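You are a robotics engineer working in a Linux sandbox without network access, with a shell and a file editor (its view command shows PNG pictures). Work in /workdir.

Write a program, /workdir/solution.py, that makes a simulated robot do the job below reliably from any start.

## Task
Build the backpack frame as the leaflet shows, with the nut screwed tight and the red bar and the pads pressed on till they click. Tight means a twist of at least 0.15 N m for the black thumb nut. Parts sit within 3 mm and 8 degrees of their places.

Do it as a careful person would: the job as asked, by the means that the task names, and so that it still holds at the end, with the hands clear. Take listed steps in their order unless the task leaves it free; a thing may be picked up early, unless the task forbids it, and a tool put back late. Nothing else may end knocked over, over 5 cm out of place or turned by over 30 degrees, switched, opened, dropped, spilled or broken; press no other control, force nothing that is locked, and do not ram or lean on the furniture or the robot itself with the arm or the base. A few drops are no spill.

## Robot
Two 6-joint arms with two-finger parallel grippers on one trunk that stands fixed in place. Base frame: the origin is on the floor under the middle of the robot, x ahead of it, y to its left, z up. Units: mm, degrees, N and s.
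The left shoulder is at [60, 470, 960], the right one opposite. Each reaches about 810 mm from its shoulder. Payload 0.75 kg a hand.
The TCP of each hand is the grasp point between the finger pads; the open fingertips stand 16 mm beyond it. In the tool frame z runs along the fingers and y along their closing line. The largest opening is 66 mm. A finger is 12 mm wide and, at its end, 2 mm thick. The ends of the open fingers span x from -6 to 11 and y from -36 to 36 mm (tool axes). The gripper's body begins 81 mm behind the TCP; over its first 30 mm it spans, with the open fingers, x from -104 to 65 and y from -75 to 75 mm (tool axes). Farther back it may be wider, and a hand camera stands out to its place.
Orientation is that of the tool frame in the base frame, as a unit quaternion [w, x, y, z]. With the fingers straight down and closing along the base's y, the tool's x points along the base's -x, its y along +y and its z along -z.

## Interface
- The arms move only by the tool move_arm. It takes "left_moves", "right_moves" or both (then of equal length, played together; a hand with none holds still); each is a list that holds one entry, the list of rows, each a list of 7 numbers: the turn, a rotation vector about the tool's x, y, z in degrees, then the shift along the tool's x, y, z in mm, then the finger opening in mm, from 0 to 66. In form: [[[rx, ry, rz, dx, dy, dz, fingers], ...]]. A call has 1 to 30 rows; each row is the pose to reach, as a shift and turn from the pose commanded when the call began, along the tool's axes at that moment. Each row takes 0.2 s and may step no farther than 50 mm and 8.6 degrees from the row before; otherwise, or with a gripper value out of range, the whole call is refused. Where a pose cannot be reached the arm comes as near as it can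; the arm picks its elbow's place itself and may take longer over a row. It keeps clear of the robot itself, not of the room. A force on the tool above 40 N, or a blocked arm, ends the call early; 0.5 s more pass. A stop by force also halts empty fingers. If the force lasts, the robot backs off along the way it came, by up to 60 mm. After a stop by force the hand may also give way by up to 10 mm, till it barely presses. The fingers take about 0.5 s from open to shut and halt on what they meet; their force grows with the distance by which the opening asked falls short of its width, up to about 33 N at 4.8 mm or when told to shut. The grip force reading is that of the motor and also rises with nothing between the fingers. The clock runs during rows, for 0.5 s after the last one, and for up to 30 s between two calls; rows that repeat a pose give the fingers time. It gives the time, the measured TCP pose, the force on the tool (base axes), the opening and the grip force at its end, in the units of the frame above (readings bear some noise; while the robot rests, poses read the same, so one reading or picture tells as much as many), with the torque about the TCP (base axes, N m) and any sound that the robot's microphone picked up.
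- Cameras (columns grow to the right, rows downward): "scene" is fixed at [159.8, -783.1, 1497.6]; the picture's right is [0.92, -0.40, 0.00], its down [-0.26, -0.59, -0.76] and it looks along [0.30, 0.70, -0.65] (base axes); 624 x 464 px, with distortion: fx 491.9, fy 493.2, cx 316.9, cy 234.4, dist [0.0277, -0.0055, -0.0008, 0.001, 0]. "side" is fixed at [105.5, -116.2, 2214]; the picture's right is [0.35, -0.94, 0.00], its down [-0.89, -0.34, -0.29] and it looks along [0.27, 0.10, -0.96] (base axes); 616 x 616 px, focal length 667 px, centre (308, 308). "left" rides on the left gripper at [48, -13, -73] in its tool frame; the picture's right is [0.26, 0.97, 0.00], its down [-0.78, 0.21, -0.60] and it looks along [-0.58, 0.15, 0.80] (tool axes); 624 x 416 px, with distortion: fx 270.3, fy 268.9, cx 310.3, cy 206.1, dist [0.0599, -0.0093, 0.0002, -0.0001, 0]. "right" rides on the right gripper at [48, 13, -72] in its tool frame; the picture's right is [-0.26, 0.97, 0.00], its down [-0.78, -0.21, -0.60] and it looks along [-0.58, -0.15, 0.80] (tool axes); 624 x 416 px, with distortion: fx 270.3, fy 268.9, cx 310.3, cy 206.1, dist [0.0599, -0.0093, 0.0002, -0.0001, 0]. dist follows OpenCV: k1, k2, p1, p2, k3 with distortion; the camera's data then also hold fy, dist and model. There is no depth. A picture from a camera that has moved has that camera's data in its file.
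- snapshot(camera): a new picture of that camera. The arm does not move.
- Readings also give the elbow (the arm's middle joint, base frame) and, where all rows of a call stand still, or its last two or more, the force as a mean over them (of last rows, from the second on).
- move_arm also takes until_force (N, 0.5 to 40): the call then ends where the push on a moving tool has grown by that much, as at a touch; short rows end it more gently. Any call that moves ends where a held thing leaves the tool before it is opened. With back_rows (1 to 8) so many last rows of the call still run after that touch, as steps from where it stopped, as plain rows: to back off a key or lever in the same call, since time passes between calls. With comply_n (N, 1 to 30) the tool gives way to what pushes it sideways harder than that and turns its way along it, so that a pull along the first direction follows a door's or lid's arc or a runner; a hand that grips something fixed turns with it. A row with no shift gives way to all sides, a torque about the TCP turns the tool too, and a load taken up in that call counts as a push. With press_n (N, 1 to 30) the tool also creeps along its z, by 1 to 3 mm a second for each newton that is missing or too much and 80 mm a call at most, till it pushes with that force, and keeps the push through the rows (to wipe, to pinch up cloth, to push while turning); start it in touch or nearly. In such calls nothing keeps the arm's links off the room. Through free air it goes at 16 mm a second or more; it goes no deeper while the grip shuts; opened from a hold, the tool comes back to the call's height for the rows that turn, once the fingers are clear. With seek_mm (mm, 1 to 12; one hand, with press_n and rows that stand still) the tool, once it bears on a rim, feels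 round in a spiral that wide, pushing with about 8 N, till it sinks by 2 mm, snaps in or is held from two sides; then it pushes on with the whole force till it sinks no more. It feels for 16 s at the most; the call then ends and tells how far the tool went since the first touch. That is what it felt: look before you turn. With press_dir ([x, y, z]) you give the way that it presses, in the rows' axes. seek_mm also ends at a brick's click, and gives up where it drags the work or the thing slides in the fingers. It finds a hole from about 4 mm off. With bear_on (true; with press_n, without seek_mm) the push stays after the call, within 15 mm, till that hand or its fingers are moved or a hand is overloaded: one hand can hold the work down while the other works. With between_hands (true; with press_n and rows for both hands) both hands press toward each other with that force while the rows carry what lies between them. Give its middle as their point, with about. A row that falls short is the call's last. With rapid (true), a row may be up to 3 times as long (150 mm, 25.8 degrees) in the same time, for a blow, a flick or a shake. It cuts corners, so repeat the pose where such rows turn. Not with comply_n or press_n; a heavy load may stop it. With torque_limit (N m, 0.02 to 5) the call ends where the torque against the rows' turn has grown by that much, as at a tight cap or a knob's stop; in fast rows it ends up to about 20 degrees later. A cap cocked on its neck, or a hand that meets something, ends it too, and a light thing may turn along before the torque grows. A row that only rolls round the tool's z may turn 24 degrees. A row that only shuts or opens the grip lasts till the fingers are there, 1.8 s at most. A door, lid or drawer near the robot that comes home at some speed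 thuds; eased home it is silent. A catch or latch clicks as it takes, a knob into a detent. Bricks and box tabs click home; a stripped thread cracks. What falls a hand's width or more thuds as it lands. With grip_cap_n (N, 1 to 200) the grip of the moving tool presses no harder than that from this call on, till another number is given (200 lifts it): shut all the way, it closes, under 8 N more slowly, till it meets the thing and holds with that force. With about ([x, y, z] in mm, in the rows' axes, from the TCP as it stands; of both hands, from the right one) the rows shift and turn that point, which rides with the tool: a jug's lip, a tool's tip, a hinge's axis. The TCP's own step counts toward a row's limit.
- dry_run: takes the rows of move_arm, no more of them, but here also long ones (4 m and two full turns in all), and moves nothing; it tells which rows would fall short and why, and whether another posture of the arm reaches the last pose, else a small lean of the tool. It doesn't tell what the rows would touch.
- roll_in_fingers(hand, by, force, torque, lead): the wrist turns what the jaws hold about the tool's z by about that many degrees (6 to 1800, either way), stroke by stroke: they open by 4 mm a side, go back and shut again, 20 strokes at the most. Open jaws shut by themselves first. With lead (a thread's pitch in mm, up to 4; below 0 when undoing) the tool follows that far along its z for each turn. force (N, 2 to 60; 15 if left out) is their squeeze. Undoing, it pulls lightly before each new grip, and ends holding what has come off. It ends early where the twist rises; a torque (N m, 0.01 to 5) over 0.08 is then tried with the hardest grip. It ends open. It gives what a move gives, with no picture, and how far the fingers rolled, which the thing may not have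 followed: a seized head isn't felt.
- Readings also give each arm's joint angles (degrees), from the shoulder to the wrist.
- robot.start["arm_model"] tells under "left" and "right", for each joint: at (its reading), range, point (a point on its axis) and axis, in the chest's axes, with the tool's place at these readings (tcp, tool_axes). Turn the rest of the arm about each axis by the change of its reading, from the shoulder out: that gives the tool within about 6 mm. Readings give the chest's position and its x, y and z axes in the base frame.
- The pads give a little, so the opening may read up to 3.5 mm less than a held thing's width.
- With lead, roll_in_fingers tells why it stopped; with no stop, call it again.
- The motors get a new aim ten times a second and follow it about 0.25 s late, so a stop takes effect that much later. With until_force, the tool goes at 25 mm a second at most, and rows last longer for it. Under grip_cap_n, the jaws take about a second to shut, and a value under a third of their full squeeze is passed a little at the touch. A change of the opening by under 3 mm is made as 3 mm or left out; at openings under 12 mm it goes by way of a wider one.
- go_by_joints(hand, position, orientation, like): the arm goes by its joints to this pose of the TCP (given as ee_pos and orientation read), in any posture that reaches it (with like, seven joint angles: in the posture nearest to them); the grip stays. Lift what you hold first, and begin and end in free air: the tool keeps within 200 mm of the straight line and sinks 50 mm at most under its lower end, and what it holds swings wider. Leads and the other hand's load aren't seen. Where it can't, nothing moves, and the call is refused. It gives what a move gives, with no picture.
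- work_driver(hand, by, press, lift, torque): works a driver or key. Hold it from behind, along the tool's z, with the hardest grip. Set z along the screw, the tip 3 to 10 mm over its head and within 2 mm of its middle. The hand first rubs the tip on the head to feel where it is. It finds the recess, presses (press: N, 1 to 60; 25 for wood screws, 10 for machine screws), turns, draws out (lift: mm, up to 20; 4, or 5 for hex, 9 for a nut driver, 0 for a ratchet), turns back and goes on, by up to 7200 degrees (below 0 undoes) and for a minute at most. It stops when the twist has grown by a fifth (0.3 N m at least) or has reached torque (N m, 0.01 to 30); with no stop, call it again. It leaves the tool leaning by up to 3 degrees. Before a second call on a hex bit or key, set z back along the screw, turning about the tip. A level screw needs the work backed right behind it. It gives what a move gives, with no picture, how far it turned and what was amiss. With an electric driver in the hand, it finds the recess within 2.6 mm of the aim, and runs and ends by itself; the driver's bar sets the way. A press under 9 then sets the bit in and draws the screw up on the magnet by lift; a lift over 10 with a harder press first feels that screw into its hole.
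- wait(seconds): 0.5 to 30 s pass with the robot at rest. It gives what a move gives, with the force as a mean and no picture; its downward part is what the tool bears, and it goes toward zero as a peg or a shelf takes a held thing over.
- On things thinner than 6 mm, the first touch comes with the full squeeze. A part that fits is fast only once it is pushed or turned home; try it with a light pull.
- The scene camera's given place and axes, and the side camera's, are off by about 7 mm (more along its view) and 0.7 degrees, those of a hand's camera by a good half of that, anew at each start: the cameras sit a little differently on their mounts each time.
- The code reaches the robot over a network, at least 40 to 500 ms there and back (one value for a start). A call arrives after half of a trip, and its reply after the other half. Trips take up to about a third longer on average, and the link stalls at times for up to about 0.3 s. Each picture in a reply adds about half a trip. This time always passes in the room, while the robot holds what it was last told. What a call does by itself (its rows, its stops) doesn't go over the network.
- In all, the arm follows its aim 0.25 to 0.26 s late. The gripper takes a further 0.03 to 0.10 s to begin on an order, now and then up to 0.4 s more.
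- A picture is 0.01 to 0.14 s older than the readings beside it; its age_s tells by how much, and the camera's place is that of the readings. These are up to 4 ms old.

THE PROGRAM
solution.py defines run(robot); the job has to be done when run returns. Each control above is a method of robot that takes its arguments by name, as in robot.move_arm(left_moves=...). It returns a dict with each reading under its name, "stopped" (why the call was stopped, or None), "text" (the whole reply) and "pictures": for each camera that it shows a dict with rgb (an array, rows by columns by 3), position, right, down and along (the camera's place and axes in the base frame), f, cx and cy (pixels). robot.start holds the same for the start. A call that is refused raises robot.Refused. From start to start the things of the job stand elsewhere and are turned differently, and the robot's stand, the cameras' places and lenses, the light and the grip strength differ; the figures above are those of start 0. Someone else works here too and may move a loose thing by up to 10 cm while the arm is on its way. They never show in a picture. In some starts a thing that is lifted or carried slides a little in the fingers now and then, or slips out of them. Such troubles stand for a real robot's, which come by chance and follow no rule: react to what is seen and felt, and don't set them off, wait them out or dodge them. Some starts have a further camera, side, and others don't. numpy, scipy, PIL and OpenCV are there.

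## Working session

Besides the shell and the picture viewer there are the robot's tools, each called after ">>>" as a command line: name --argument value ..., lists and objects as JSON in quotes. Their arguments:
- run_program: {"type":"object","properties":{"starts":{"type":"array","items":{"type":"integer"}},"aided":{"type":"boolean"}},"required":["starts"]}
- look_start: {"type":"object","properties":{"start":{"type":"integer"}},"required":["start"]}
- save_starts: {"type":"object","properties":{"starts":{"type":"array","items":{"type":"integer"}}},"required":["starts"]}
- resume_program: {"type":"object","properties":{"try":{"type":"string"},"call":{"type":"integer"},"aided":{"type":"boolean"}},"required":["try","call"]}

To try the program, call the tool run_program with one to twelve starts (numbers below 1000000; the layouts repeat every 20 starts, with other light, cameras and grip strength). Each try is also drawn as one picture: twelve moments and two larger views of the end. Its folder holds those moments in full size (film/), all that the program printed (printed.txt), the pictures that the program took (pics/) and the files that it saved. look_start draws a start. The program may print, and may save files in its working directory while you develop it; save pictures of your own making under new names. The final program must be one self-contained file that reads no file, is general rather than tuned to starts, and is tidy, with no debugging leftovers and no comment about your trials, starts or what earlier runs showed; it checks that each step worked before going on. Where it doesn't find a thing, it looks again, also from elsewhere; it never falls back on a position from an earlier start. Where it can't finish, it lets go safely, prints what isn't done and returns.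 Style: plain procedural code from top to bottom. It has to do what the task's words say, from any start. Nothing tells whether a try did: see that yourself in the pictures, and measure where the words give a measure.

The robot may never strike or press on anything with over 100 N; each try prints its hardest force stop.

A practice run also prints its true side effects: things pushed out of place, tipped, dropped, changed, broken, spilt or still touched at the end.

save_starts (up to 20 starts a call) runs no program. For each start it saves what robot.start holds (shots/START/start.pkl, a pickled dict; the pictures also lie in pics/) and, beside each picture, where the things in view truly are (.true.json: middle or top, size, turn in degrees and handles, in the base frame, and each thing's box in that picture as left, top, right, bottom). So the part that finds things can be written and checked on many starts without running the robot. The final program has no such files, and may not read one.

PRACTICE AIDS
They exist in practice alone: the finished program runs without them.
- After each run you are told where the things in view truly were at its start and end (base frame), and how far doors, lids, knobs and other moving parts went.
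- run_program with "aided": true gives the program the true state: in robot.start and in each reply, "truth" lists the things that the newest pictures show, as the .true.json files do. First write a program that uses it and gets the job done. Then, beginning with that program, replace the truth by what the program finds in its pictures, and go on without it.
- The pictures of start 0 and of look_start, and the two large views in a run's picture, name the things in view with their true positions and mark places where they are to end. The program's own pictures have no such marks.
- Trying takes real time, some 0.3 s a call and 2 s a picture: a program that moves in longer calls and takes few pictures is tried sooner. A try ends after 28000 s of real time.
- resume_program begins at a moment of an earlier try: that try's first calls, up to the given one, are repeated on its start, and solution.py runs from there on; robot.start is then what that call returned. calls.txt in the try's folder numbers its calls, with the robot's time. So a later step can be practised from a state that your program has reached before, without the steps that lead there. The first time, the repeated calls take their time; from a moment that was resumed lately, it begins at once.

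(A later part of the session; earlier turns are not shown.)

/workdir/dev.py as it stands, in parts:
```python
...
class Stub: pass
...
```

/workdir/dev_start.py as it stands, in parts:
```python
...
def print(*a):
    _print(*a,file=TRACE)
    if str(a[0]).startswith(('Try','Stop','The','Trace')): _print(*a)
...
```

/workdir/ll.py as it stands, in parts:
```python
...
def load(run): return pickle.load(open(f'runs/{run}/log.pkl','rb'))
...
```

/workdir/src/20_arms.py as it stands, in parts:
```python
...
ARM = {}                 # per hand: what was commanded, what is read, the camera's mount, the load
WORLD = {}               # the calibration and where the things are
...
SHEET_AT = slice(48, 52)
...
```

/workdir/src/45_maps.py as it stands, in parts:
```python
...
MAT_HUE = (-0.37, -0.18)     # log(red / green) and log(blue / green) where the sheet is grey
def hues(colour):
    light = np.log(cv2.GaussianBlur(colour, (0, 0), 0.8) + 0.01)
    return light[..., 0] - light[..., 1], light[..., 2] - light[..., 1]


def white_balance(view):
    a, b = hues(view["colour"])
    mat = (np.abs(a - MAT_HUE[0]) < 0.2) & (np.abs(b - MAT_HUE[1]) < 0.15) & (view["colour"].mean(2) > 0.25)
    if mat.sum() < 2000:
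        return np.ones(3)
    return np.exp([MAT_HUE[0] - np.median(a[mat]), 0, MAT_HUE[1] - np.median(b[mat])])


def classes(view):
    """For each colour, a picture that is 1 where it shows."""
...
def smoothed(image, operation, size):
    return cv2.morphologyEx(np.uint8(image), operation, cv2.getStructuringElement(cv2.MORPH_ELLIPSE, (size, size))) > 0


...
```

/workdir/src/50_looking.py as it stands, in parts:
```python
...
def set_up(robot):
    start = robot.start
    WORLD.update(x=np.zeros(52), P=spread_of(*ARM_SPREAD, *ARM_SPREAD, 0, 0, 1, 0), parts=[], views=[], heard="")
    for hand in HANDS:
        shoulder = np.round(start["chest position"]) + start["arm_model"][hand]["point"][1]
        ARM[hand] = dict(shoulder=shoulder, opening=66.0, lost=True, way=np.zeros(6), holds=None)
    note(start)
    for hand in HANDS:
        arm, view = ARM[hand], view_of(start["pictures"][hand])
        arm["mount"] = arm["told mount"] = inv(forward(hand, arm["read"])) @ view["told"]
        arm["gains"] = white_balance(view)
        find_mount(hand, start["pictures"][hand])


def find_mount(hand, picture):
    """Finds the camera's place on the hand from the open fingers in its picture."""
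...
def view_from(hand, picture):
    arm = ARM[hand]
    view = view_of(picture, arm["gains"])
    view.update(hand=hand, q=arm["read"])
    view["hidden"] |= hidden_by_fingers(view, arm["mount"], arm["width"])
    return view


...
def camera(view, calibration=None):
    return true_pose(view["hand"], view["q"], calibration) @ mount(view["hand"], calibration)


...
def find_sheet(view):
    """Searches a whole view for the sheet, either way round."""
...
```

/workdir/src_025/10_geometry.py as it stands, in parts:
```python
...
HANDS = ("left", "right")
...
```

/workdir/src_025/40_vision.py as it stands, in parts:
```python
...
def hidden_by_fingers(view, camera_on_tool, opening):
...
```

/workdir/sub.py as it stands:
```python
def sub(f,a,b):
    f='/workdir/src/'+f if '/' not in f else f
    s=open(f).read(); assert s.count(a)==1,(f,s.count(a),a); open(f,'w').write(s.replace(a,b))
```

```bash
cd /workdir && cat dev_start.py dev.py pr.sh an.sh mk.sh mkstate.py
```

```text
import pickle, time, base64, zlib, traceback
np.set_printoptions(suppress=True,linewidth=170,precision=1,floatmode='fixed',sign=' ')
TN={'stay':'frame stay','bar':'top bar','plate':'hip plate','nut':'thumb nut','lumbar pad':'lumbar','shoulder pad':'shoulder','sheet':'frame sheet'}
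TRACE=open('trace.txt','w',buffering=1); _print=print
def print(*a):
    _print(*a,file=TRACE)
    if str(a[0]).startswith(('Try','Stop','The','Trace')): _print(*a)
class Rec:
    def __init__(s,robot): s.r=robot; s.start=robot.start; s.Refused=robot.Refused; s.log=[]; s.n=globals().get('CALL0',0); s.truth=None; s.t=0; s.F=None; s.tq=[]
    def __getattr__(s,name):
        def f(**k):
            try: rep=getattr(s.r,name)(**k)
            except s.r.Refused as e: print('   < REFUSED',name,e); s.n+=1; raise
            s.n+=1; s.t=rep.get('t',s.t)
            if name=='snapshot': s.truth=rep.get('truth'); s.log.append((s.n,name,k,dict(rep),state(False)))
            else:
                s.tq.append(rep['left_wrist_torque'][2])
                s.F={h:np.array(rep[h+'_force']) for h in HANDS}
                x=[l for l in rep['text'].split('\n') if not l.startswith(('left_','right_','chest','t:','left joints','right joints')) and l.strip()]
                if globals().get('VERBOSE'): note(dict(rep,heard='')); h=VERBOSE; print('      .',s.n,name,'w',rep[h+'_gripper_width'],'gf',rep[h+'_gripper_force'],'tcp',(inv(sheet_pose())@tool(h))[:3,3],'q5 %.0f'%ARM[h]['read'][5],'F',s.F[h],'tq',rep[h+'_wrist_torque'])
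                if x or rep.get('stopped'): print('   <',s.n,name,x,'w',rep['left_gripper_width'],rep['right_gripper_width'])
            return rep
        return f
def state(full=True):
    W={k:v for k,v in WORLD.items() if k!='views' and (full or k in('x','P','parts'))}
    A={h:dict(a) for h,a in ARM.items()}
    keep=[(p,p.pop('shape')) for p in WORLD.get('parts',[])]
    try: return pickle.dumps((W,A))
    finally:
        for p,sh in keep: p['shape']=sh
def check(name):
    pickle.dump((R.n,state()),open(f'state_{name}.pkl','wb')); print('checkpoint',name,R.n,'t',R.t)
def restore(robot):
    W,A=pickle.loads(zlib.decompress(base64.b64decode(STATE))); WORLD.update(W); ARM.update(A); WORLD['views']=[]
    for p in WORLD['parts']: p.update(KINDS[p['name']])
def tru(name): return ' '.join('%s/%s/%s'%([round(c) for c in t['centre']],round(t.get('yaw',0)),t.get('tilt')) for t in (R.truth or []) if TN[name] in t['name'])
def pp(T): return '%s/%.1f/%.1f'%(T[:3,3],yaw_of(T),tilt_of(T))
def brief(f): return 'none' if not f else '%d %.2f %s'%(f['met'],f['share'],f['x'])
def trace(name,after=None,before=None):
    g=globals(); f=g[name]
    def w(*a,**k):
        if before: before(*a,**k)
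        r=f(*a,**k)
        if after: after(r,*a,**k)
        return r
    g[name]=w
LAST={}
trace('fit_sheet',lambda r,*a: LAST.update(sheet=r)); trace('fit_part',lambda r,*a: LAST.update(part=r))
trace('see_sheet',lambda r,*a: print('   %d sheet'%R.n,r,brief(LAST.get('sheet')),'->',WORLD['x'][SHEET_AT],tru('sheet')))
trace('see_held',lambda r,v,p: print('   %d held'%R.n,r,brief(LAST['part']),'X',p['pose'][:3,3],p['pose'][:2,2]*57,'w',ARM[p['hand']]['width'],'|',tru(p['name']) if p['name']!='stay' else ''))
trace('look_again',lambda r,v,p: print('   %d again'%R.n,p['name'],brief(LAST['part']),'%.1f'%r,pp(p['pose']),'|',tru(p['name'])))
trace('seated',lambda r,rb,p,s: print('   %d seated'%R.n,brief(LAST['part']),r,'|',tru(p['name'])))
trace('watch_stay',lambda r,rb,p: print('   %d stay'%R.n,brief(LAST['part']),*stay_ends(p),'F',R.F['right']))
trace('see_both',lambda r,rb,p,s: print('      off',offset(p,s)))
trace('slide',before=lambda rb,P: print('  slide',P[0],P[-1],len(P)))
trace('close_on',lambda r,rb,h,G,o,ab,w: print('   %d grip'%R.n,'miss',np.array(miss_of(h,G)),'open',o,'lean %.0f'%(180-tilt_of(G)),'w',ARM[h]['width'],'q5 %.0f'%ARM[h]['read'][5]))
trace('lower',lambda r,rb,p,s,*a: print('   %d lowered'%R.n,offset(p,s),'F',R.F['left'],'q5 %.0f'%ARM['left']['read'][5]))
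trace('turn_nut',lambda r,rb,f,s,*a: print('   %d turned %s'%(R.n,r),' '.join('%.2f'%t for t in R.tq[-6:-1] if f>5),'q5 %.0f'%ARM['left']['read'][5],'tcp',(inv(sheet_pose())@tool('left'))[:3,3]))
trace('release',before=lambda rb,p,*a: print('   %d release'%R.n,pp(inv(sheet_pose())@place_of(p))))
trace('lay_down',lambda r,rb,p,*a: print('  laid down',p['name'],pp(p['pose'])))
trace('search_sheet',before=lambda *a: print('  search sheet'))
trace('survey',lambda r,rb,h,names,*a: print('  survey',h,len(r),*['\n     %s %s %.2f'%(p['name'],pp(p['pose']),p['score']) for p in WORLD['parts'] if p['name'] in names and p['state']=='loose']))
def _job(rb,step,*a):
    if step is fit_next: WORLD['job']=8-len(a[0]); print('====',a[0][0][0]); check('job%d'%WORLD['job'])
    if step is put_sheet_back: WORLD['job']=8; check('job8')
trace('persist',before=_job)
real_run=run
def run(robot):
    global R
    R=Rec(robot)
    try:
        if 'STATE' not in globals(): real_run(R)
        else:
            restore(R); note(R.start)
            if 'main' in globals(): main(R)
            else:
                for k in range(WORLD['job'],globals().get('UNTIL',8)): persist(R,fit_next,JOBS[k:])
                if 'UNTIL' not in globals(): persist(R,put_sheet_back); persist(R,withdraw)
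    except Exception: print(traceback.format_exc())
    finally: pickle.dump(R.log,open('log.pkl','wb'))
import glob,pickle,sys,time,ll,json
for f in sorted(glob.glob('/workdir/src/*.py')): exec(compile(open(f).read(),f,'exec'))
np.set_printoptions(suppress=True,linewidth=180,precision=2,floatmode='fixed',sign=' ')
class Stub: pass
def boot(n):
    r=Stub(); r.start=pickle.load(open(f'/workdir/shots/{n%20}/start.pkl','rb')); set_up(r); return r
def draw(view,res,im=None,k=1):
    if im is None: im=cv2.resize((255*(view['rgb']/255.)**0.7).astype(np.uint8),None,fx=k,fy=k,interpolation=cv2.INTER_CUBIC)
    if res is None: return im
    o=res['o']; uv=project(view,apply(res['T'],o['P']))
    for p,r,q in zip(uv,res['r'],res['q']):
        c=(0,255,0) if abs(r)<1 and q>.3 else (255,0,0)
        cv2.circle(im,(int((p[0]+.5)*k*8-4),int((p[1]+.5)*k*8-4)),int(5+2*k),c,-1,cv2.LINE_AA,3)
    return im
def truth(n): return json.load(open(glob.glob(f'/workdir/shots/{n%20}/pics/*scene*.true.json')[0]))['things']
def replay(run):
    """views of a recorded run, with the final calibration"""
    L=pickle.load(open(f'/workdir/runs/{run}/log.pkl','rb')); V=[]
    for n,name,k,rep,st in L:
        if name=='snapshot':
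            W,A=pickle.loads(st); WORLD.update(W); ARM.update(A); [p.update(KINDS[p['name']]) for p in WORLD['parts']]; v=view_from(k['camera'],rep['pictures'][k['camera']]); v['n']=n; v['state']=st; v['truth']=rep.get('truth'); V.append(v)
    return V
def at(v):
    W,A=pickle.loads(v['state']); WORLD.update(W); ARM.update(A); ARM[v['hand']]['read']=v['q']; [p.update(KINDS[p['name']]) for p in WORLD['parts']]
def bright(v): return (255*np.clip(v['rgb']/np.percentile(v['rgb'],99.5),0,1)**.8).astype(np.uint8)
def crop(v,f,k=4,r=50,T=None):
    im=draw(v,f,k=k); c=np.clip(project(v,(f['T'] if T is None else T)[:3,3]).astype(int),0,(623,415))
    im=np.pad(im,((r*k,r*k),(r*k,r*k),(0,0)))
    return im[c[1]*k:(c[1]+2*r)*k,c[0]*k:(c[0]+2*r)*k]
#!/bin/bash
d=${1:-$(ls -d runs/* | tail -1)}; cat $d/trace.txt | sed 's/np.float64//g; s/array//g' | cut -c1-${2:-330}
#!/bin/bash
for r in runs/$1_*; do echo "== $r"; ./pr.sh $r 170 | grep "Trying again\|Stopped\|Traceback\|REFUSED\|laid down\|search sheet\|[dt] False\|  < .*\(stop\|reach\|thud\|crack\|left the\)"; done
#!/bin/bash
# usage: mk.sh [exp.py [state.pkl]]
cat src/*.py > solution.py
if [ -n "$2" ]; then python - "$2" >> solution.py <<'P'
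import pickle,sys,zlib,base64
n,s=pickle.load(open(sys.argv[1],'rb')); print('CALL0=%d\nSTATE=%r'%(n,base64.b64encode(zlib.compress(s)))); print('resume at call',n,file=sys.stderr)
P
fi
if [ -n "$1" ]; then cat dev_start.py $1 >> solution.py; fi
python -m py_compile solution.py
"""mkstate.py run call: a full state for resuming just after the snapshot with that number"""
import pickle,sys,glob
run,n=sys.argv[1],int(sys.argv[2])
best=max((pickle.load(open(f,'rb')) for f in glob.glob(f'runs/{run}/state_job*.pkl')),key=lambda s:(s[0]<=n,s[0]))
W,A=pickle.loads(best[1])
st=[e[4] for e in pickle.load(open(f'runs/{run}/log.pkl','rb')) if e[0]==n][0]
W2,A=pickle.loads(st); W.update(W2)
pickle.dump((n,pickle.dumps((W,A))),open('st.pkl','wb'))
```

```bash
cd /workdir && cat sub.py ll.py && python - <<'P'
from sub import sub
sub('45_maps.py','''def white_balance(view):
    a, b = hues(view["colour"])
    mat = (np.abs(a - MAT_HUE[0]) < 0.2) & (np.abs(b - MAT_HUE[1]) < 0.15) & (view["colour"].mean(2) > 0.25)
    if mat.sum() < 2000:
        return np.ones(3)
    return np.exp([MAT_HUE[0] - np.median(a[mat]), 0, MAT_HUE[1] - np.median(b[mat])])
''','''def white_balance(view, fingers):
    """The gains that give the mat its usual hue; the grey fingers tell roughly what it looks like in this camera."""
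    hue, light = np.dstack(hues(view["colour"])), view["colour"].mean(2)
    expected = np.median(hue[smoothed(fingers, cv2.MORPH_ERODE, 15) & (light < 0.45)], 0) + (-0.4, -0.15)
    mat = (np.abs(hue - expected) < (0.2, 0.2)).all(2) & (light > 0.25)
    a, b = MAT_HUE - (np.median(hue[mat], 0) if mat.sum() > 2000 else expected)
    return np.exp([a, 0, b])
''')
sub('50_looking.py','''        arm["gains"] = white_balance(view)
        find_mount(hand, start["pictures"][hand])
''','''        find_mount(hand, start["pictures"][hand])
        arm["gains"] = white_balance(view, hidden_by_fingers(view, arm["mount"], arm["width"]))
''')
P
cat > t_wb.py <<'P'
exec(open('dev.py').read())
from multiprocessing import Pool
def one(n):
    r=Stub(); r.start=pickle.load(open(f'shots/{n}/start.pkl','rb')); set_up(r)
    tr=[t for t in json.load(open(glob.glob(f'shots/{n}/pics/*scene*.true.json')[0]))['things'] if 'frame sheet' in t['name']]
    out='%3d'%n
    for h in HANDS:
        v=view_from(h,r.start['pictures'][h]); a,b=hues(v['colour']); c=classes(v)
        m=c['mat']&~v['hidden']; s=c['sheet']&~v['hidden']
        out+=' | %s g %s met %3d mat %6d (%.2f %.2f) sheet %5d (%.2f %.2f) wood %5d'%(h[0],ARM[h]['gains'],ARM[h].get('mount met',0),m.sum(),np.median(a[m]),np.median(b[m]),s.sum(),np.median(a[s]) if s.any() else 0,np.median(b[s]) if s.any() else 0,c['wood'].sum())
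    seen=[h for h in ('right','left') if find_sheet(view_from(h,r.start['pictures'][h]))]
    out+=' %s %s'%(seen, WORLD['x'][SHEET_AT]-np.r_[tr[0]['centre'],tr[0]['yaw']] if tr and seen else '')
    return out
import os
ns=sorted(int(d) for d in os.listdir('shots'))
with Pool(6) as p:
    for o in p.imap(one,ns): print(o)
P
nproc; time python t_wb.py 2>&1 | cut -c1-260
```

```text
def sub(f,a,b):
    f='/workdir/src/'+f if '/' not in f else f
    s=open(f).read(); assert s.count(a)==1,(f,s.count(a),a); open(f,'w').write(s.replace(a,b))
import pickle,sys,cv2,numpy as np
def load(run): return pickle.load(open(f'runs/{run}/log.pkl','rb'))
def pics(run):
    out={}; last=None
    for tag,r,c in load(run):
        if 'snap' in tag:
            cam=tag.split('_')[1]
            k=tag[5:]
            while k in out: k+='+'
            out[k]=dict(r['pictures'][cam],read=last,cam=cam,truth=r.get('truth'))
        else: last=r
    return out
def show(ims,out='v/a.png',cols=2,scale=1.0,labels=None):
    ims=[cv2.resize(i,None,fx=scale,fy=scale,interpolation=cv2.INTER_AREA if scale<1 else cv2.INTER_CUBIC) for i in ims]
    h=max(i.shape[0] for i in ims); w=max(i.shape[1] for i in ims); rows=(len(ims)+cols-1)//cols
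    M=np.zeros((rows*h,cols*w,3),np.uint8)
    for k,i in enumerate(ims):
        i=np.ascontiguousarray(i)
        if labels: cv2.putText(i,str(labels[k]),(3,14),0,0.5,(255,255,0),1)
        M[k//cols*h:k//cols*h+i.shape[0],k%cols*w:k%cols*w+i.shape[1]]=i
    cv2.imwrite(out,M[...,::-1])
2
  0 | l g [ 0.97  1.00  0.98] met  83 mat  40373 (-0.37 -0.18) sheet 36452 (0.02 -0.07) wood 67129 | r g [ 0.97  1.00  1.00] met  90 mat  58370 (-0.37 -0.18) sheet 37032 (0.01 -0.07) wood 45068 ['right'] [  9.23 -20.87 -11.98  -4.45]
  1 | l g [ 1.01  1.00  0.94] met 111 mat  46248 (-0.37 -0.18) sheet 35766 (0.02 -0.07) wood 65381 | r g [ 0.99  1.00  0.93] met  99 mat  46173 (-0.37 -0.18) sheet 38635 (0.02 -0.10) wood 59896 ['right', 'left'] [-20.16 -14.00 -12.02  -4.29]
  2 | l g [ 0.97  1.00  0.97] met  97 mat  40157 (-0.37 -0.18) sheet 41190 (-0.01 -0.01) wood 50977 | r g [ 0.93  1.00  1.01] met 101 mat  70638 (-0.37 -0.18) sheet 49442 (0.02 -0.07) wood 37724 ['right', 'left'] [  3.82   3.61 -11.89  -0.28]
  3 | l g [ 1.06  1.00  0.92] met  99 mat  54239 (-0.37 -0.18) sheet 32937 (0.03 -0.09) wood 56971 | r g [ 1.02  1.00  0.96] met 100 mat  59086 (-0.37 -0.18) sheet 47244 (0.02 -0.09) wood 39923 ['right', 'left'] [  6.00   4.19 -11.92   1.18]
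  4 | l g [ 0.97  1.00  0.98] met  99 mat  35736 (-0.37 -0.18) sheet 27402 (-0.01 -0.03) wood 61423 | r g [ 1.00  1.00  0.95] met  91 mat  72202 (-0.37 -0.18) sheet 40551 (-0.01 -0.07) wood 40085 ['right'] [ -4.88   6.55 -11.99   2.58]
  5 | l g [ 1.05  1.00  0.94] met  90 mat  39544 (-0.37 -0.18) sheet 38602 (0.03 -0.07) wood 65516 | r g [ 1.03  1.00  0.96] met 100 mat  67194 (-0.37 -0.18) sheet 39494 (0.03 -0.09) wood 50262 ['right'] [  1.53  -3.52 -12.00  -0.14]
  6 | l g [ 1.02  1.00  0.96] met 102 mat  32293 (-0.37 -0.18) sheet 58669 (0.01 -0.07) wood 53353 | r g [ 0.99  1.00  0.98] met 106 mat  83843 (-0.37 -0.18) sheet 40903 (0.04 -0.09) wood 37149 ['left'] [ 21.15  11.85 -11.92   4.04]
  7 | l g [ 1.03  1.00  0.98] met  88 mat  29112 (-0.37 -0.18) sheet 10543 (0.04 -0.08) wood 80966 | r g [ 0.97  1.00  0.94] met 103 mat  61813 (-0.37 -0.18) sheet 23646 (-0.01 -0.06) wood 43644 ['right'] [ -1.38  -6.58 -12.04  -1.87]
  8 | l g [ 1.01  1.00  0.96] met  96 mat  39278 (-0.37 -0.18) sheet 23960 (0.02 -0.08) wood 78532 | r g [ 1.10  1.00  0.91] met  93 mat  64422 (-0.37 -0.18) sheet 42390 (0.04 -0.08) wood 51445 ['right', 'left'] [-17.60 -21.23 -12.05  -6.18]
  9 | l g [ 1.10  1.00  0.93] met  91 mat  38733 (-0.37 -0.18) sheet 46489 (0.02 -0.07) wood 47397 | r g [ 0.98  1.00  0.97] met  96 mat  83220 (-0.37 -0.18) sheet 50981 (-0.01 -0.06) wood 26427 ['right'] [ -2.64   4.08 -12.10   1.16]
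 10 | l g [ 1.01  1.00  0.91] met  77 mat  36443 (-0.37 -0.18) sheet 38693 (-0.01 -0.05) wood 46154 | r g [ 1.00  1.00  0.90] met 106 mat  73798 (-0.37 -0.18) sheet 45597 (-0.01 -0.09) wood 34574 ['right', 'left'] [  5.53   2.05 -11.90   0.70]
 11 | l g [ 0.97  1.00  0.98] met  91 mat  44598 (-0.37 -0.18) sheet 32526 (0.01 -0.07) wood 59611 | r g [ 1.00  1.00  0.98] met 102 mat  75627 (-0.37 -0.18) sheet 48466 (0.01 -0.07) wood 37668 ['right'] [  0.16  -6.78 -11.97  -1.80]
 12 | l g [ 0.97  1.00  0.94] met  92 mat  36967 (-0.37 -0.18) sheet 56132 (-0.00 -0.05) wood 41871 | r g [ 1.04  1.00  0.90] met  89 mat  79609 (-0.37 -0.18) sheet 59856 (0.03 -0.09) wood 18301 ['right', 'left'] [ -4.99  -2.10 -12.00  -2.01]
 13 | l g [ 0.91  1.00  1.01] met 111 mat  45927 (-0.37 -0.18) sheet 24655 (-0.02 -0.01) wood 55363 | r g [ 0.93  1.00  1.00] met 102 mat  53481 (-0.37 -0.18) sheet 24373 (-0.02 -0.01) wood 76564 ['right'] [  7.57  -4.05 -12.14   0.07]
 14 | l g [ 1.01  1.00  0.95] met 105 mat  46830 (-0.37 -0.18) sheet 27314 (0.01 -0.06) wood 61787 | r g [ 0.99  1.00  0.96] met 115 mat  44612 (-0.37 -0.18) sheet 37303 (-0.01 -0.07) wood 76824 ['right'] [  6.20  -6.21 -11.99  -0.70]
 15 | l g [ 0.98  1.00  0.95] met  83 mat  45550 (-0.37 -0.18) sheet 19040 (0.03 -0.09) wood 67881 | r g [ 0.96  1.00  0.98] met  92 mat  87519 (-0.37 -0.18) sheet 42796 (0.02 -0.08) wood 27264 ['right'] [ -1.14  -2.59 -12.01  -0.38]
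 16 | l g [ 1.02  1.00  0.98] met  72 mat  36115 (-0.37 -0.18) sheet 33483 (-0.00 -0.00) wood 68962 | r g [ 1.08  1.00  0.93] met 100 mat  76823 (-0.37 -0.18) sheet 68591 (0.03 -0.09) wood 13322 ['right'] [ -7.12  -0.78 -12.01   0.78]
 17 | l g [ 1.04  1.00  0.92] met  90 mat  47077 (-0.37 -0.18) sheet 31776 (-0.00 -0.06) wood 59861 | r g [ 1.07  1.00  0.92] met  87 mat  67723 (-0.37 -0.18) sheet 44166 (0.03 -0.09) wood 41017 ['right', 'left'] [ -4.45  -2.77 -11.88  -1.00]
 18 | l g [ 1.05  1.00  0.93] met 101 mat  49392 (-0.37 -0.18) sheet 18291 (0.03 -0.08) wood 70553 | r g [ 1.03  1.00  0.95] met 101 mat  86912 (-0.37 -0.18) sheet 39231 (0.02 -0.07) wood 44464 ['right'] [  4.30  -6.13 -12.06  -3.04]
 19 | l g [ 0.95  1.00  1.03] met  82 mat  42638 (-0.37 -0.18) sheet 24584 (0.01 -0.09) wood 61993 | r g [ 0.97  1.00  1.01] met  94 mat  64527 (-0.37 -0.18) sheet 38810 (0.02 -0.09) wood 38968 ['right'] [  0.47 -18.31 -12.07  -4.76]
 34 | l g [ 1.00  1.00  0.74] met  93 mat  40128 (-0.37 -0.17) sheet 24235 (0.01 -0.04) wood 70917 | r g [ 1.00  1.00  0.94] met 100 mat  64020 (-0.37 -0.18) sheet 33349 (0.02 -0.07) wood 56715 ['right'] [ -1.55   3.55 -12.00   1.25]
100 | l g [ 1.03  1.00  0.93] met  93 mat  29754 (-0.37 -0.18) sheet 34447 (0.03 -0.06) wood 79119 | r g [ 1.06  1.00  0.90] met 104 mat  61813 (-0.37 -0.18) sheet 38947 (0.03 -0.08) wood 43127 ['right'] [ 11.51 -20.16 -11.98  -4.15]
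101 | l g [ 1.03  1.00  0.93] met 105 mat  51747 (-0.37 -0.18) sheet 21625 (-0.02 -0.01) wood 62650 | r g [ 1.04  1.00  0.95] met 100 mat  63978 (-0.37 -0.18) sheet 44437 (0.03 -0.08) wood 47458 ['right'] [  9.42  -7.16 -11.96  -1.47]
102 | l g [ 1.01  1.00  0.94] met 101 mat  42149 (-0.37 -0.18) sheet 33770 (0.02 -0.07) wood 56668 | r g [ 1.07  1.00  0.91] met  92 mat  65605 (-0.37 -0.18) sheet 50491 (0.03 -0.08) wood 39136 ['right'] [  1.40  -3.20 -11.95  -0.77]
103 | l g [ 1.05  1.00  0.89] met  97 mat  57467 (-0.37 -0.18) sheet 30217 (0.02 -0.08) wood 60490 | r g [ 1.03  1.00  0.87] met  97 mat  58042 (-0.37 -0.18) sheet 47363 (0.03 -0.10) wood 51712 ['right', 'left'] [  8.24   7.90 -11.92   1.83]
104 | l g [ 1.01  1.00  0.91] met 108 mat  42867 (-0.37 -0.18) sheet 38539 (0.01 -0.09) wood 56037 | r g [ 1.01  1.00  0.91] met  94 mat  73611 (-0.37 -0.18) sheet 41403 (0.02 -0.10) wood 39910 ['right', 'left'] [ -0.90  -0.20 -11.97  -0.68]
105 | l g [ 1.02  1.00  0.96] met  95 mat  41625 (-0.37 -0.18) sheet 39505 (0.02 -0.05) wood 51395 | r g [ 1.02  1.00  0.96] met 100 mat  73019 (-0.37 -0.18) sheet 30682 (0.02 -0.05) wood 57540 ['left'] [  0.95   2.20 -12.04   0.97]
106 | l g [ 1.00  1.00  1.02] met  84 mat  31228 (-0.37 -0.18) sheet 45614 (0.01 -0.05) wood 62774 | r g [ 0.98  1.00  1.02] met  98 mat  55231 (-0.37 -0.18) sheet 29099 (0.00 -0.07) wood 72193 ['left'] [ 30.04  27.90 -11.94   5.58]
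107 | l g [ 1.00  1.00  0.94] met  88 mat  34844 (-0.37 -0.18) sheet 49956 (0.01 -0.05) wood 49505 | r g [ 0.96  1.00  0.97] met  98 mat  58442 (-0.37 -0.18) sheet 54953 (0.01 -0.08) wood 36033 ['right'] [ -1.73  -5.09 -12.04  -1.79]
108 | l g [ 0.92  1.00  0.99] met  88 mat  38436 (-0.37 -0.18) sheet 35004 (-0.03 -0.00) wood 64228 | r g [ 0.96  1.00  1.00] met  96 mat  39404 (-0.37 -0.18) sheet 41564 (0.05 -0.09) wood 52305 ['right', 'left'] [-26.12 -19.50 -12.01  -6.91]
109 | l g [ 1.12  1.00  0.88] met  96 mat  31808 (-0.37 -0.18) sheet 55752 (0.02 -0.08) wood 49025 | r g [ 1.07  1.00  0.91] met  94 mat  77473 (-0.37 -0.18) sheet 48015 (0.03 -0.09) wood 28862 ['right', 'left'] [ -7.87  -1.50 -12.04  -2.85]
110 | l g [ 0.98  1.00  0.98] met  83 mat  32684 (-0.37 -0.18) sheet 32310 (0.02 -0.08) wood 66290 | r g [ 1.03  1.00  0.94] met  95 mat  80828 (-0.37 -0.18) sheet 55995 (0.02 -0.07) wood 21015 ['right'] [  2.79  -1.81 -11.94  -0.97]
111 | l g [ 0.99  1.00  1.01] met  84 mat  24377 (-0.37 -0.18) sheet 39032 (0.01 -0.08) wood 68632 | r g [ 1.02  1.00  1.00] met 105 mat  83461 (-0.37 -0.18) sheet 41898 (0.01 -0.06) wood 37208 ['right'] [ -1.63  -6.24 -11.98  -1.74]
112 | l g [ 0.98  1.00  1.00] met 105 mat  40554 (-0.37 -0.18) sheet 40753 (0.01 -0.06) wood 58043 | r g [ 1.00  1.00  0.98] met  90 mat  80031 (-0.37 -0.18) sheet 60098 (0.01 -0.06) wood 19469 ['right'] [ -3.58   0.43 -12.06  -0.42]
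113 | l g [ 1.06  1.00  0.95] met  91 mat  45295 (-0.37 -0.18) sheet 35837 (0.04 -0.09) wood 60181 | r g [ 1.09  1.00  0.94] met  97 mat  82865 (-0.37 -0.18) sheet 30365 (0.02 -0.08) wood 45805 [] 
114 | l g [ 1.03  1.00  0.97] met  78 mat  37204 (-0.37 -0.18) sheet 29179 (0.02 -0.06) wood 65771 | r g [ 0.99  1.00  0.97] met  98 mat  41406 (-0.37 -0.18) sheet 37817 (0.02 -0.08) wood 52914 ['right'] [  2.85   1.13 -11.98   0.82]
115 | l g [ 0.99  1.00  0.96] met  88 mat  46479 (-0.37 -0.18) sheet 21006 (0.02 -0.09) wood 71747 | r g [ 0.97  1.00  0.97] met  98 mat  67993 (-0.37 -0.18) sheet 30768 (0.02 -0.08) wood 59284 ['right'] [ -1.18  -2.24 -12.01  -0.40]
116 | l g [ 0.91  1.00  1.01] met  80 mat  32147 (-0.37 -0.18) sheet 46571 (0.02 -0.07) wood 59010 | r g [ 0.97  1.00  0.94] met  92 mat  70221 (-0.37 -0.18) sheet 66249 (-0.00 -0.07) wood 17533 ['right', 'left'] [ -5.80   1.00 -12.12  -0.15]
117 | l g [ 1.11  1.00  0.90] met 100 mat  39723 (-0.37 -0.18) sheet 30040 (0.01 -0.06) wood 58817 | r g [ 1.04  1.00  0.94] met  90 mat  72787 (-0.37 -0.18) sheet 43322 (0.03 -0.09) wood 39789 ['right'] [  7.50  -4.76 -11.88  -0.18]
118 | l g [ 1.01  1.00  0.95] met  96 mat  52864 (-0.37 -0.18) sheet 32954 (0.02 -0.07) wood 52640 | r g [ 1.03  1.00  0.93] met 101 mat  57982 (-0.37 -0.18) sheet 30522 (0.02 -0.08) wood 67682 ['left'] [ 12.27   8.93 -12.05   3.93]
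119 | l g [ 0.98  1.00  0.95] met  87 mat  43522 (-0.37 -0.18) sheet 26691 (0.02 -0.08) wood 72970 | r g [ 1.00  1.00  0.94] met  98 mat  92921 (-0.37 -0.18) sheet 47016 (0.02 -0.08) wood 26941 ['right'] [ -0.32  -9.65 -12.06  -3.33]
120 | l g [ 0.97  1.00  0.95] met  94 mat  46583 (-0.37 -0.18) sheet 28368 (0.02 -0.08) wood 65669 | r g [ 1.01  1.00  0.93] met 102 mat  62126 (-0.37 -0.18) sheet 33984 (0.02 -0.08) wood 57636 ['right', 'left'] [  3.37   3.78 -12.03   1.52]
121 | l g [ 0.96  1.00  0.99] met 100 mat  46789 (-0.37 -0.18) sheet 26581 (0.01 -0.08) wood 67319 | r g [ 1.02  1.00  0.94] met  90 mat  44390 (-0.37 -0.18) sheet 39506 (0.02 -0.08) wood 57579 ['right'] [ 16.66 -18.25 -11.95  -3.54]
122 | l g [ 1.02  1.00  0.93] met  80 mat  32909 (-0.37 -0.18) sheet 39476 (0.01 -0.06) wood 60627 | r g [ 1.01  1.00  0.92] met  89 mat  64907 (-0.37 -0.18) sheet 51252 (0.03 -0.08) wood 38426 ['right'] [ -0.76  -4.06 -11.96  -0.58]
123 | l g [ 1.07  1.00  0.88] met  76 mat  45834 (-0.37 -0.18) sheet 21272 (-0.00 -0.01) wood 65029 | r g [ 0.96  1.00  0.95] met 101 mat  56871 (-0.37 -0.18) sheet 46311 (0.03 -0.10) wood 41830 ['right'] [ -0.15  -7.28 -11.95  -1.62]
124 | l g [ 0.99  1.00  0.98] met  82 mat  33076 (-0.37 -0.18) sheet 32108 (0.02 -0.05) wood 72634 | r g [ 1.03  1.00  0.93] met  98 mat  50808 (-0.37 -0.18) sheet 33427 (0.01 -0.08) wood 58106 ['right'] [  2.89   2.31 -11.98   0.86]
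125 | l g [ 1.00  1.00  0.90] met  92 mat  36219 (-0.37 -0.18) sheet 17670 (0.01 -0.09) wood 91715 | r g [ 1.00  1.00  0.92] met  91 mat  67543 (-0.37 -0.18) sheet 32700 (0.03 -0.08) wood 45469 [] 
126 | l g [ 0.98  1.00  0.94] met  91 mat  28662 (-0.37 -0.18) sheet 57799 (0.02 -0.08) wood 57975 | r g [ 1.00  1.00  0.92] met  98 mat  86972 (-0.37 -0.18) sheet 34769 (0.02 -0.09) wood 35896 ['left'] [ 26.75  20.94 -11.92   4.80]
127 | l g [ 1.03  1.00  0.96] met 104 mat  27008 (-0.37 -0.18) sheet 38026 (0.04 -0.09) wood 68039 | r g [ 0.99  1.00  0.96] met  89 mat  72915 (-0.37 -0.18) sheet 55574 (0.02 -0.09) wood 21030 ['right'] [  0.92  -3.69 -12.03  -1.84]
128 | l g [ 1.02  1.00  0.92] met  82 mat  37871 (-0.37 -0.18) sheet 25278 (-0.01 -0.08) wood 69492 | r g [ 1.04  1.00  0.93] met  87 mat  60430 (-0.37 -0.18) sheet 41152 (0.03 -0.09) wood 54447 ['right', 'left'] [-25.89 -18.82 -11.98  -6.54]
129 | l g [ 1.05  1.00  0.96] met  77 mat  29114 (-0.37 -0.18) sheet 45496 (0.03 -0.05) wood 53803 | r g [ 1.01  1.00  1.01] met 103 mat  68087 (-0.37 -0.18) sheet 34844 (0.01 -0.07) wood 42662 [] 
130 | l g [ 1.07  1.00  0.92] met  97 mat  34487 (-0.37 -0.18) sheet 29589 (0.03 -0.09) wood 73214 | r g [ 1.03  1.00  0.95] met 103 mat  82255 (-0.37 -0.18) sheet 58965 (0.03 -0.07) wood 17708 ['right'] [  1.38  -3.08 -11.96  -0.56]
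131 | l g [ 0.96  1.00  1.03] met  86 mat  43476 (-0.37 -0.18) sheet 24738 (0.02 -0.09) wood 58760 | r g [ 1.02  1.00  0.97] met 103 mat  77608 (-0.37 -0.18) sheet 43492 (0.02 -0.07) wood 37218 ['right'] [ -0.18  -6.24 -11.98  -1.56]
132 | l g [ 0.94  1.00  1.06] met  84 mat  35376 (-0.37 -0.18) sheet 33186 (-0.01 -0.00) wood 64627 | r g [ 0.97  1.00  1.03] met  96 mat  64499 (-0.37 -0.18) sheet 53592 (0.01 -0.07) wood 33802 ['right'] [ -0.92   3.06 -12.03  -0.45]
133 | l g [ 0.98  1.00  0.95] met 100 mat  31757 (-0.37 -0.18) sheet 40055 (0.02 -0.08) wood 62737 | r g [ 1.01  1.00  0.96] met 104 mat  81410 (-0.37 -0.18) sheet 32728 (0.02 -0.07) wood 44555 [] 
134 | l g [ 0.97  1.00  1.00] met  96 mat  42511 (-0.37 -0.18) sheet 18304 (0.01 -0.07) wood 90986 | r g [ 0.98  1.00  0.99] met 103 mat  66543 (-0.37 -0.18) sheet 31466 (0.01 -0.07) wood 46167 ['right'] [  0.28   3.75 -12.00   1.27]
135 | l g [ 1.01  1.00  0.99] met  93 mat  46960 (-0.37 -0.18) sheet 26573 (0.02 -0.08) wood 59856 | r g [ 1.02  1.00  0.93] met 111 mat  74523 (-0.37 -0.18) sheet 29639 (0.02 -0.07) wood 62109 ['right'] [ -1.15  -2.48 -12.01  -0.32]
136 | l g [ 1.00  1.00  0.99] met  82 mat  39386 (-0.37 -0.18) sheet 31452 (0.02 -0.07) wood 69687 | r g [ 0.99  1.00  0.94] met 115 mat  84929 (-0.37 -0.18) sheet 58591 (-0.01 -0.05) wood 10724 ['right'] [ -5.23  -3.08 -12.00   0.44]
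137 | l g [ 1.03  1.00  0.89] met  72 mat  28300 (-0.37 -0.18) sheet 35944 (-0.01 -0.01) wood 57114 | r g [ 1.03  1.00  0.90] met  97 mat  69433 (-0.37 -0.18) sheet 39450 (0.03 -0.11) wood 40626 ['right', 'left'] [ -3.84  -0.85 -11.87  -0.80]
138 | l g [ 1.06  1.00  0.97] met  82 mat  41337 (-0.37 -0.18) sheet 38956 (0.03 -0.08) wood 68619 | r g [ 1.07  1.00  0.93] met  96 mat  55198 (-0.37 -0.18) sheet 23843 (0.00 -0.08) wood 58430 [] 
139 | l g [ 1.03  1.00  0.90] met  94 mat  54190 (-0.37 -0.18) sheet 18991 (0.01 -0.07) wood 70881 | r g [ 0.99  1.00  0.92] met  87 mat  60406 (-0.37 -0.18) sheet 37155 (0.01 -0.10) wood 54606 ['right'] [ -4.42  -7.74 -12.05  -2.98]
140 | l g [ 0.96  1.00  1.00] met  97 mat  44234 (-0.37 -0.18) sheet 35029 (-0.03 -0.05) wood 57129 | r g [ 0.92  1.00  1.02] met  93 mat  87155 (-0.37 -0.18) sheet 36076 (-0.05 -0.04) wood 36923 ['right', 'left'] [ 11.20  14.20 -12.02   2.81]
141 | l g [ 1.03  1.00  0.93] met  98 mat  38389 (-0.37 -0.18) sheet 35141 (0.02 -0.08) wood 65981 | r g [ 0.99  1.00  0.95] met  86 mat  60881 (-0.37 -0.18) sheet 43859 (0.02 -0.08) wood 47431 ['right', 'left'] [-16.48  -9.16 -12.01  -3.22]
142 | l g [ 1.09  1.00  0.92] met 107 mat  45959 (-0.37 -0.18) sheet 16229 (-0.00 -0.01) wood 73026 | r g [ 1.08  1.00  0.92] met  95 mat  65132 (-0.37 -0.18) sheet 46193 (0.04 -0.11) wood 37790 ['right'] [  0.34  -3.93 -11.96  -0.77]
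143 | l g [ 1.08  1.00  0.86] met  95 mat  54367 (-0.37 -0.18) sheet 26064 (0.03 -0.08) wood 64887 | r g [ 1.07  1.00  0.89] met  90 mat  55180 (-0.37 -0.18) sheet 47923 (0.03 -0.10) wood 54170 ['right', 'left'] [  7.30   8.29 -11.94   1.80]
144 | l g [ 1.02  1.00  0.93] met  87 mat  38940 (-0.37 -0.18) sheet 30317 (0.02 -0.07) wood 71116 | r g [ 1.01  1.00  0.91] met  93 mat  76649 (-0.37 -0.18) sheet 41402 (0.01 -0.09) wood 35910 ['right', 'left'] [  1.43   7.13 -11.99   0.15]
145 | l g [ 1.03  1.00  0.98] met  82 mat  44039 (-0.37 -0.18) sheet 29164 (0.01 -0.07) wood 57692 | r g [ 1.03  1.00  0.96] met  89 mat  68065 (-0.37 -0.18) sheet 29618 (0.01 -0.08) wood 52188 ['left'] [  4.02   5.89 -12.02   1.01]
146 | l g [ 0.99  1.00  0.98] met  99 mat  49652 (-0.37 -0.18) sheet 45069 (0.01 -0.07) wood 47927 | r g [ 0.97  1.00  0.97] met 105 mat  79770 (-0.37 -0.18) sheet 47438 (-0.02 -0.06) wood 36516 ['left'] [ 14.45  13.49 -11.96   3.74]
147 | l g [ 1.04  1.00  0.92] met  91 mat  32809 (-0.37 -0.18) sheet 57301 (0.01 -0.08) wood 53600 | r g [ 1.02  1.00  0.92] met 104 mat  72985 (-0.37 -0.18) sheet 46478 (0.02 -0.08) wood 41344 ['right', 'left'] [  4.52  11.65 -11.93  -0.04]
148 | l g [ 0.99  1.00  0.95] met  73 mat  29032 (-0.37 -0.18) sheet 38539 (-0.02 -0.04) wood 60318 | r g [ 1.00  1.00  0.94] met  90 mat  43325 (-0.37 -0.18) sheet 36670 (0.01 -0.07) wood 58543 ['right', 'left'] [-43.64 -19.32 -11.99  -8.40]
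149 | l g [ 1.04  1.00  0.92] met  99 mat  32155 (-0.37 -0.18) sheet 40397 (0.02 -0.09) wood 64117 | r g [ 1.02  1.00  0.95] met 105 mat  81136 (-0.37 -0.18) sheet 54103 (0.02 -0.07) wood 26311 ['right'] [ -0.80   3.52 -12.11   1.19]
150 | l g [ 1.00  1.00  0.98] met  87 mat  35980 (-0.37 -0.18) sheet 37533 (0.01 -0.05) wood 60723 | r g [ 1.01  1.00  0.97] met  87 mat  85255 (-0.37 -0.18) sheet 51995 (0.00 -0.06) wood 19255 ['right', 'left'] [ 12.09   6.35 -11.91   2.00]
151 | l g [ 0.98  1.00  0.95] met  82 mat  32605 (-0.37 -0.18) sheet 30116 (-0.00 -0.07) wood 61567 | r g [ 0.99  1.00  0.95] met  87 mat  80856 (-0.37 -0.18) sheet 53569 (-0.02 -0.07) wood 13529 ['right'] [  2.68  -4.46 -11.97  -1.55]
152 | l g [ 0.97  1.00  0.95] met  95 mat  30311 (-0.37 -0.18) sheet 57658 (0.01 -0.07) wood 48583 | r g [ 1.04  1.00  0.94] met  85 mat  83952 (-0.37 -0.18) sheet 50556 (0.01 -0.08) wood 18383 ['right', 'left'] [ -4.44   0.10 -12.02  -1.64]
153 | l g [ 0.98  1.00  1.01] met  94 mat  46186 (-0.37 -0.18) sheet 53340 (0.01 -0.07) wood 46161 | r g [ 0.99  1.00  1.00] met  99 mat  80678 (-0.37 -0.18) sheet 30173 (0.01 -0.07) wood 47788 ['left'] [  5.76  11.81 -11.97   1.80]
154 | l g [ 0.99  1.00  0.99] met  93 mat  42614 (-0.37 -0.18) sheet 27086 (0.02 -0.08) wood 85687 | r g [ 1.02  1.00  0.97] met  96 mat  39762 (-0.37 -0.18) sheet 36172 (0.02 -0.08) wood 58242 ['right'] [  5.78  -3.97 -11.99  -0.43]
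155 | l g [ 1.01  1.00  0.94] met  86 mat  48293 (-0.37 -0.18) sheet 23755 (0.01 -0.06) wood 55041 | r g [ 1.00  1.00  0.98] met  93 mat  90150 (-0.37 -0.18) sheet 41712 (0.02 -0.07) wood 30350 ['right'] [ -0.41  -1.78 -12.01  -0.50]
156 | l g [ 0.98  1.00  1.00] met  75 mat  34086 (-0.37 -0.18) sheet 40920 (-0.01 -0.00) wood 62277 | r g [ 0.96  1.00  1.01] met 110 mat  71788 (-0.37 -0.18) sheet 57480 (0.02 -0.09) wood 26557 ['right', 'left'] [ -7.53  -2.19 -12.07  -0.35]
157 | l g [ 1.05  1.00  0.93] met 111 mat  53670 (-0.37 -0.18) sheet 30921 (0.01 -0.07) wood 63798 | r g [ 1.02  1.00  0.96] met  99 mat  51842 (-0.37 -0.18) sheet 37230 (0.02 -0.08) wood 59001 ['right', 'left'] [ -4.00  -2.25 -11.93  -1.04]
158 | l g [ 0.97  1.00  1.02] met 108 mat  61469 (-0.37 -0.18) sheet 22158 (0.02 -0.08) wood 56513 | r g [ 0.93  1.00  1.05] met  99 mat  85442 (-0.37 -0.18) sheet 33289 (0.02 -0.08) wood 40461 [] 
real	1m19.985s
user	2m32.476s
sys	0m5.047s
```

```bash
cd /workdir && ./pr.sh runs/028_start23 260 | sed -n '/==== plate/,$p' | head -70; ls runs | tail -20
```

```text
==== plate
checkpoint job3 171 t 337.3
  slide [ 460.9   51.0 -147.8] [ 410.9   91.0 -172.8] 6
   174 sheet True 302 0.93 [-0.4 -0.2 -0.1  0.0  0.1 -0.2] -> [ 461.0   51.5  743.4 -148.1] [456, 56, 755]/-148/0
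   178 grip miss [ 1.2  0.7  0.2] open 32 lean 0 w 19.2 q5 115
   183 sheet True 284 0.93 [-0.4  0.4 -0.5 -0.1  0.1  0.2] -> [ 413.9   91.0  743.4 -172.1] [409, 95, 755]/-172/0
   187 again plate 172 0.99 [-0.9 -0.9  0.5 -0.2  0.1 -0.1] 1.4 [ 604.2  369.2  756.7]/1.0/0.2 | [598, 373, 758]/-89/0
   194 grip miss [ 0.4 -0.0  0.2] open 64 lean 0 w 46.9 q5 -12
   196 held True 180 0.99 [ 0.1 -0.1 -0.3 -0.5 -0.1  0.0] X [ 3.2 -0.1 13.0] [-0.1  0.5] w 46.9 | [596, 372, 796]/-89/1
   199 sheet True 98 0.89 [-0.3  0.3  0.4  0.0  0.0 -0.2] -> [ 414.1   90.8  743.4 -172.3] [409, 95, 755]/-172/0
   199 held True 178 0.97 [ 0.2  0.0 -0.0 -0.1  0.0 -0.0] X [ 2.9 -0.1 13.0] [-0.1  0.6] w 46.9 | [488, 107, 789]/-172/0
      off [-0.4 -2.4 30.7 -0.2  0.3  0.0]
   203 sheet True 105 0.87 [-0.1  0.2 -0.3  0.0 -0.0  0.1] -> [ 414.2   90.7  743.4 -172.3] [409, 95, 755]/-172/0
   203 held True 180 0.99 [-0.0 -0.0  0.0 -0.0  0.0  0.0] X [ 3.0 -0.1 13.0] [-0.1  0.7] w 46.9 | [491, 106, 779]/-172/0
      off [ 0.6  0.6 19.9 -0.1 -0.2 -0.2]
   206 sheet True 117 0.87 [-0.0 -0.2 -0.2  0.0  0.0  0.0] -> [ 414.1   90.9  743.3 -172.2] [409, 95, 755]/-172/0
   206 held True 182 1.00 [-0.0 -0.0  0.0  0.1  0.0  0.0] X [ 3.0 -0.2 12.9] [-0.1  0.6] w 46.9 | [490, 106, 766]/-172/0
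      off [ 0.3  0.4  7.1  0.1 -0.1  0.3]
   215 lowered [-0.3  0.2  0.5 -0.3  0.1  0.2] F [-5.5  6.3  5.8] q5 41
   215 release [-82.2  -0.3  13.5]/90.2/0.3
   219 sheet True 148 0.92 [ 0.0  0.2 -0.5  0.0 -0.0 -0.1] -> [ 414.2   90.7  743.2 -172.3] [409, 95, 755]/-172/0
   219 seated 138 0.99 [-0.0  0.1 -0.1  0.6  0.1 -0.1] [-0.3  0.3  0.4  0.3  0.2  0.1] | [490, 107, 759]/-172/0
==== nut
checkpoint job4 219 t 425.4
   222 again nut 49 1.00 [-1.4 -1.1  0.8 -1.8 -1.2 -0.0] 1.9 [ 502.2  246.8  748.6]/0.0/0.2 | [496, 251, 754]/126/0
   225 grip miss [ 1.5  1.1  0.2] open 41 lean 0 w 24.1 q5 2
   227 held True 38 0.93 [-0.3 -0.2 -0.4 -1.1  2.8 -0.0] X [ 2.2 -0.2 18.5] [-2.6  1.1] w 24.1 | [495, 250, 795]/125/0
   229 sheet True 127 0.93 [ 0.6 -0.5  0.0 -0.0 -0.1  0.1] -> [ 413.9   90.9  743.2 -172.2] [409, 95, 755]/-172/0
   229 held True 39 0.93 [ 0.1  0.1 -0.1  0.6 -1.1  0.0] X [ 2.1 -0.1 18.6] [-1.5  0.5] w 24.1 | [489, 106, 795]/-17/0
      off [ 1.0 -0.2 26.6 -0.5  1.2  0.2]
   238 sheet True 124 0.95 [ 1.2 -1.3 -0.1 -0.1 -0.0  0.3] -> [ 412.9   91.9  743.3 -171.9] [407, 96, 755]/-172/0
   238 held True 31 0.84 [-0.3 -0.2  0.2 -0.0  0.6 -0.0] X [ 2.4 -0.3 18.4] [-2.2  0.6] w 24.1 | [489, 106, 780]/-125/0
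      off [-1.6 -1.5 12.0 -0.7  2.0 -0.4]
   244 lowered [-0.2 -0.8  9.2 -0.5  2.2 -0.1] F [ 3.9 -4.2  9.1] q5 -121
   248 turned False  q5 139 tcp [-77.8   3.5  45.3]
   252 sheet True 155 0.93 [-3.5 -2.0 -0.1 -0.1 -0.0  0.1] -> [ 416.0   94.3  743.3 -171.8] [410, 98, 755]/-172/0
Trying again: the nut is not on its seat
Stopped, as not found: nut. Not done: nut, lumbar pad, shoulder pad, shoulder pad.
025_start23
025_start25
025_start28
025_start29
025_start30
025_start32
025_start34
025_start35
025_start36
025_start39
026_start28
027_start28
028_start20
028_start22
028_start23
028_start29
028_start30
028_start32
028_start34
028_start36
```

```bash
cd /workdir && for r in runs/028_* runs/027_*; do echo $r; ./pr.sh $r 200 | sed -n '/==== nut/,/==== lumbar/p' | grep "lowered\|seated" | head -3; done
```

```text
runs/028_start20
   233 lowered [ 0.3 -1.0  7.5 -0.8  1.3 -0.1] F [ 3.7 -3.7  8.9] q5 -121
   241 seated 37 0.85 [-0.4 -0.1 -0.9 -0.0  0.0 -0.0] [-0.3 -0.1  6.7 -0.0  0.0  0.0] | [513, 126, 775]/-65/0
   256 seated 33 0.82 [-0.3 -0.3 -0.4  0.0  0.0 -0.0] [-0.5 -0.3  6.3  0.0 -0.0 -0.0] | [513, 126, 774]/37/0
runs/028_start22
   207 lowered [ 0.4 -0.1  8.2 -1.8  0.4 -0.2] F [-0.9  0.1  9.1] q5 -120
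   215 seated 35 0.83 [-0.4 -0.2 -0.6  0.0 -0.0 -0.0] [-0.3 -0.1  6.9  0.0 -0.0 -0.0] | [470, 104, 775]/-147/0
   229 seated 35 0.79 [-0.3 -0.1 -0.9 -0.0  0.0 -0.0] [-0.5 -0.2  6.1  0.0 -0.0 -0.0] | [470, 104, 774]/-46/0
runs/028_start23
   244 lowered [-0.2 -0.8  9.2 -0.5  2.2 -0.1] F [ 3.9 -4.2  9.1] q5 -121
runs/028_start29
   244 lowered [ 0.3 -0.2  8.1  0.2  0.4  0.2] F [-0.6  1.1  7.1] q5 -119
   252 seated 37 0.86 [-0.1 -0.4 -0.5 -0.0 -0.0 -0.0] [-0.1 -0.3  7.0  0.0 -0.0 -0.0] | [476, 90, 775]/90/0
   266 seated 36 0.83 [-0.3 -0.0 -0.7  0.0  0.0  0.0] [-0.3 -0.3  6.4  0.0 -0.0  0.0] | [478, 89, 774]/-169/0
runs/028_start30
   216 lowered [-0.4  0.2  7.4 -0.2  1.3  0.0] F [ 1.7 -0.5  5.8] q5 -122
   224 seated 38 0.85 [-0.4 -0.4 -0.7 -0.0  0.0 -0.0] [-0.3 -0.3  6.8 -0.0 -0.0  0.0] | [484, 97, 775]/35/0
   237 seated 38 0.81 [-0.2 -0.2 -0.6  0.0  0.0 -0.0] [-0.4 -0.4  6.2  0.0 -0.0  0.0] | [483, 98, 774]/139/0
runs/028_start32
   232 lowered [-0.4 -0.2  7.3 -0.8  1.7  0.0] F [ 3.4 -2.8  6.6] q5 -119
   240 seated 34 0.78 [-0.2 -0.3 -0.7  0.0 -0.0 -0.0] [-0.2 -0.2  6.9  0.0 -0.0 -0.0] | [483, 96, 775]/-60/0
   252 seated 34 0.78 [-0.1 -0.2 -0.7  0.0 -0.0 -0.0] [-0.2 -0.4  6.1  0.1 -0.0  0.0] | [482, 96, 774]/40/0
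runs/028_start34
runs/028_start36
   285 lowered [ 0.5  0.1  7.7 -0.7  0.4  0.0] F [-0.3  0.3  5.3] q5 -118
   293 seated 41 0.87 [-0.4 -0.3 -0.6  0.0 -0.0 -0.0] [-0.3 -0.2  6.9  0.0 -0.0  0.0] | [487, 89, 775]/144/0
   312 seated 33 0.81 [-0.3 -0.0 -0.7 -0.0  0.0  0.0] [-0.5 -0.3  6.2  0.0 -0.0 -0.0] | [487, 90, 774]/-113/0
runs/027_start28
```

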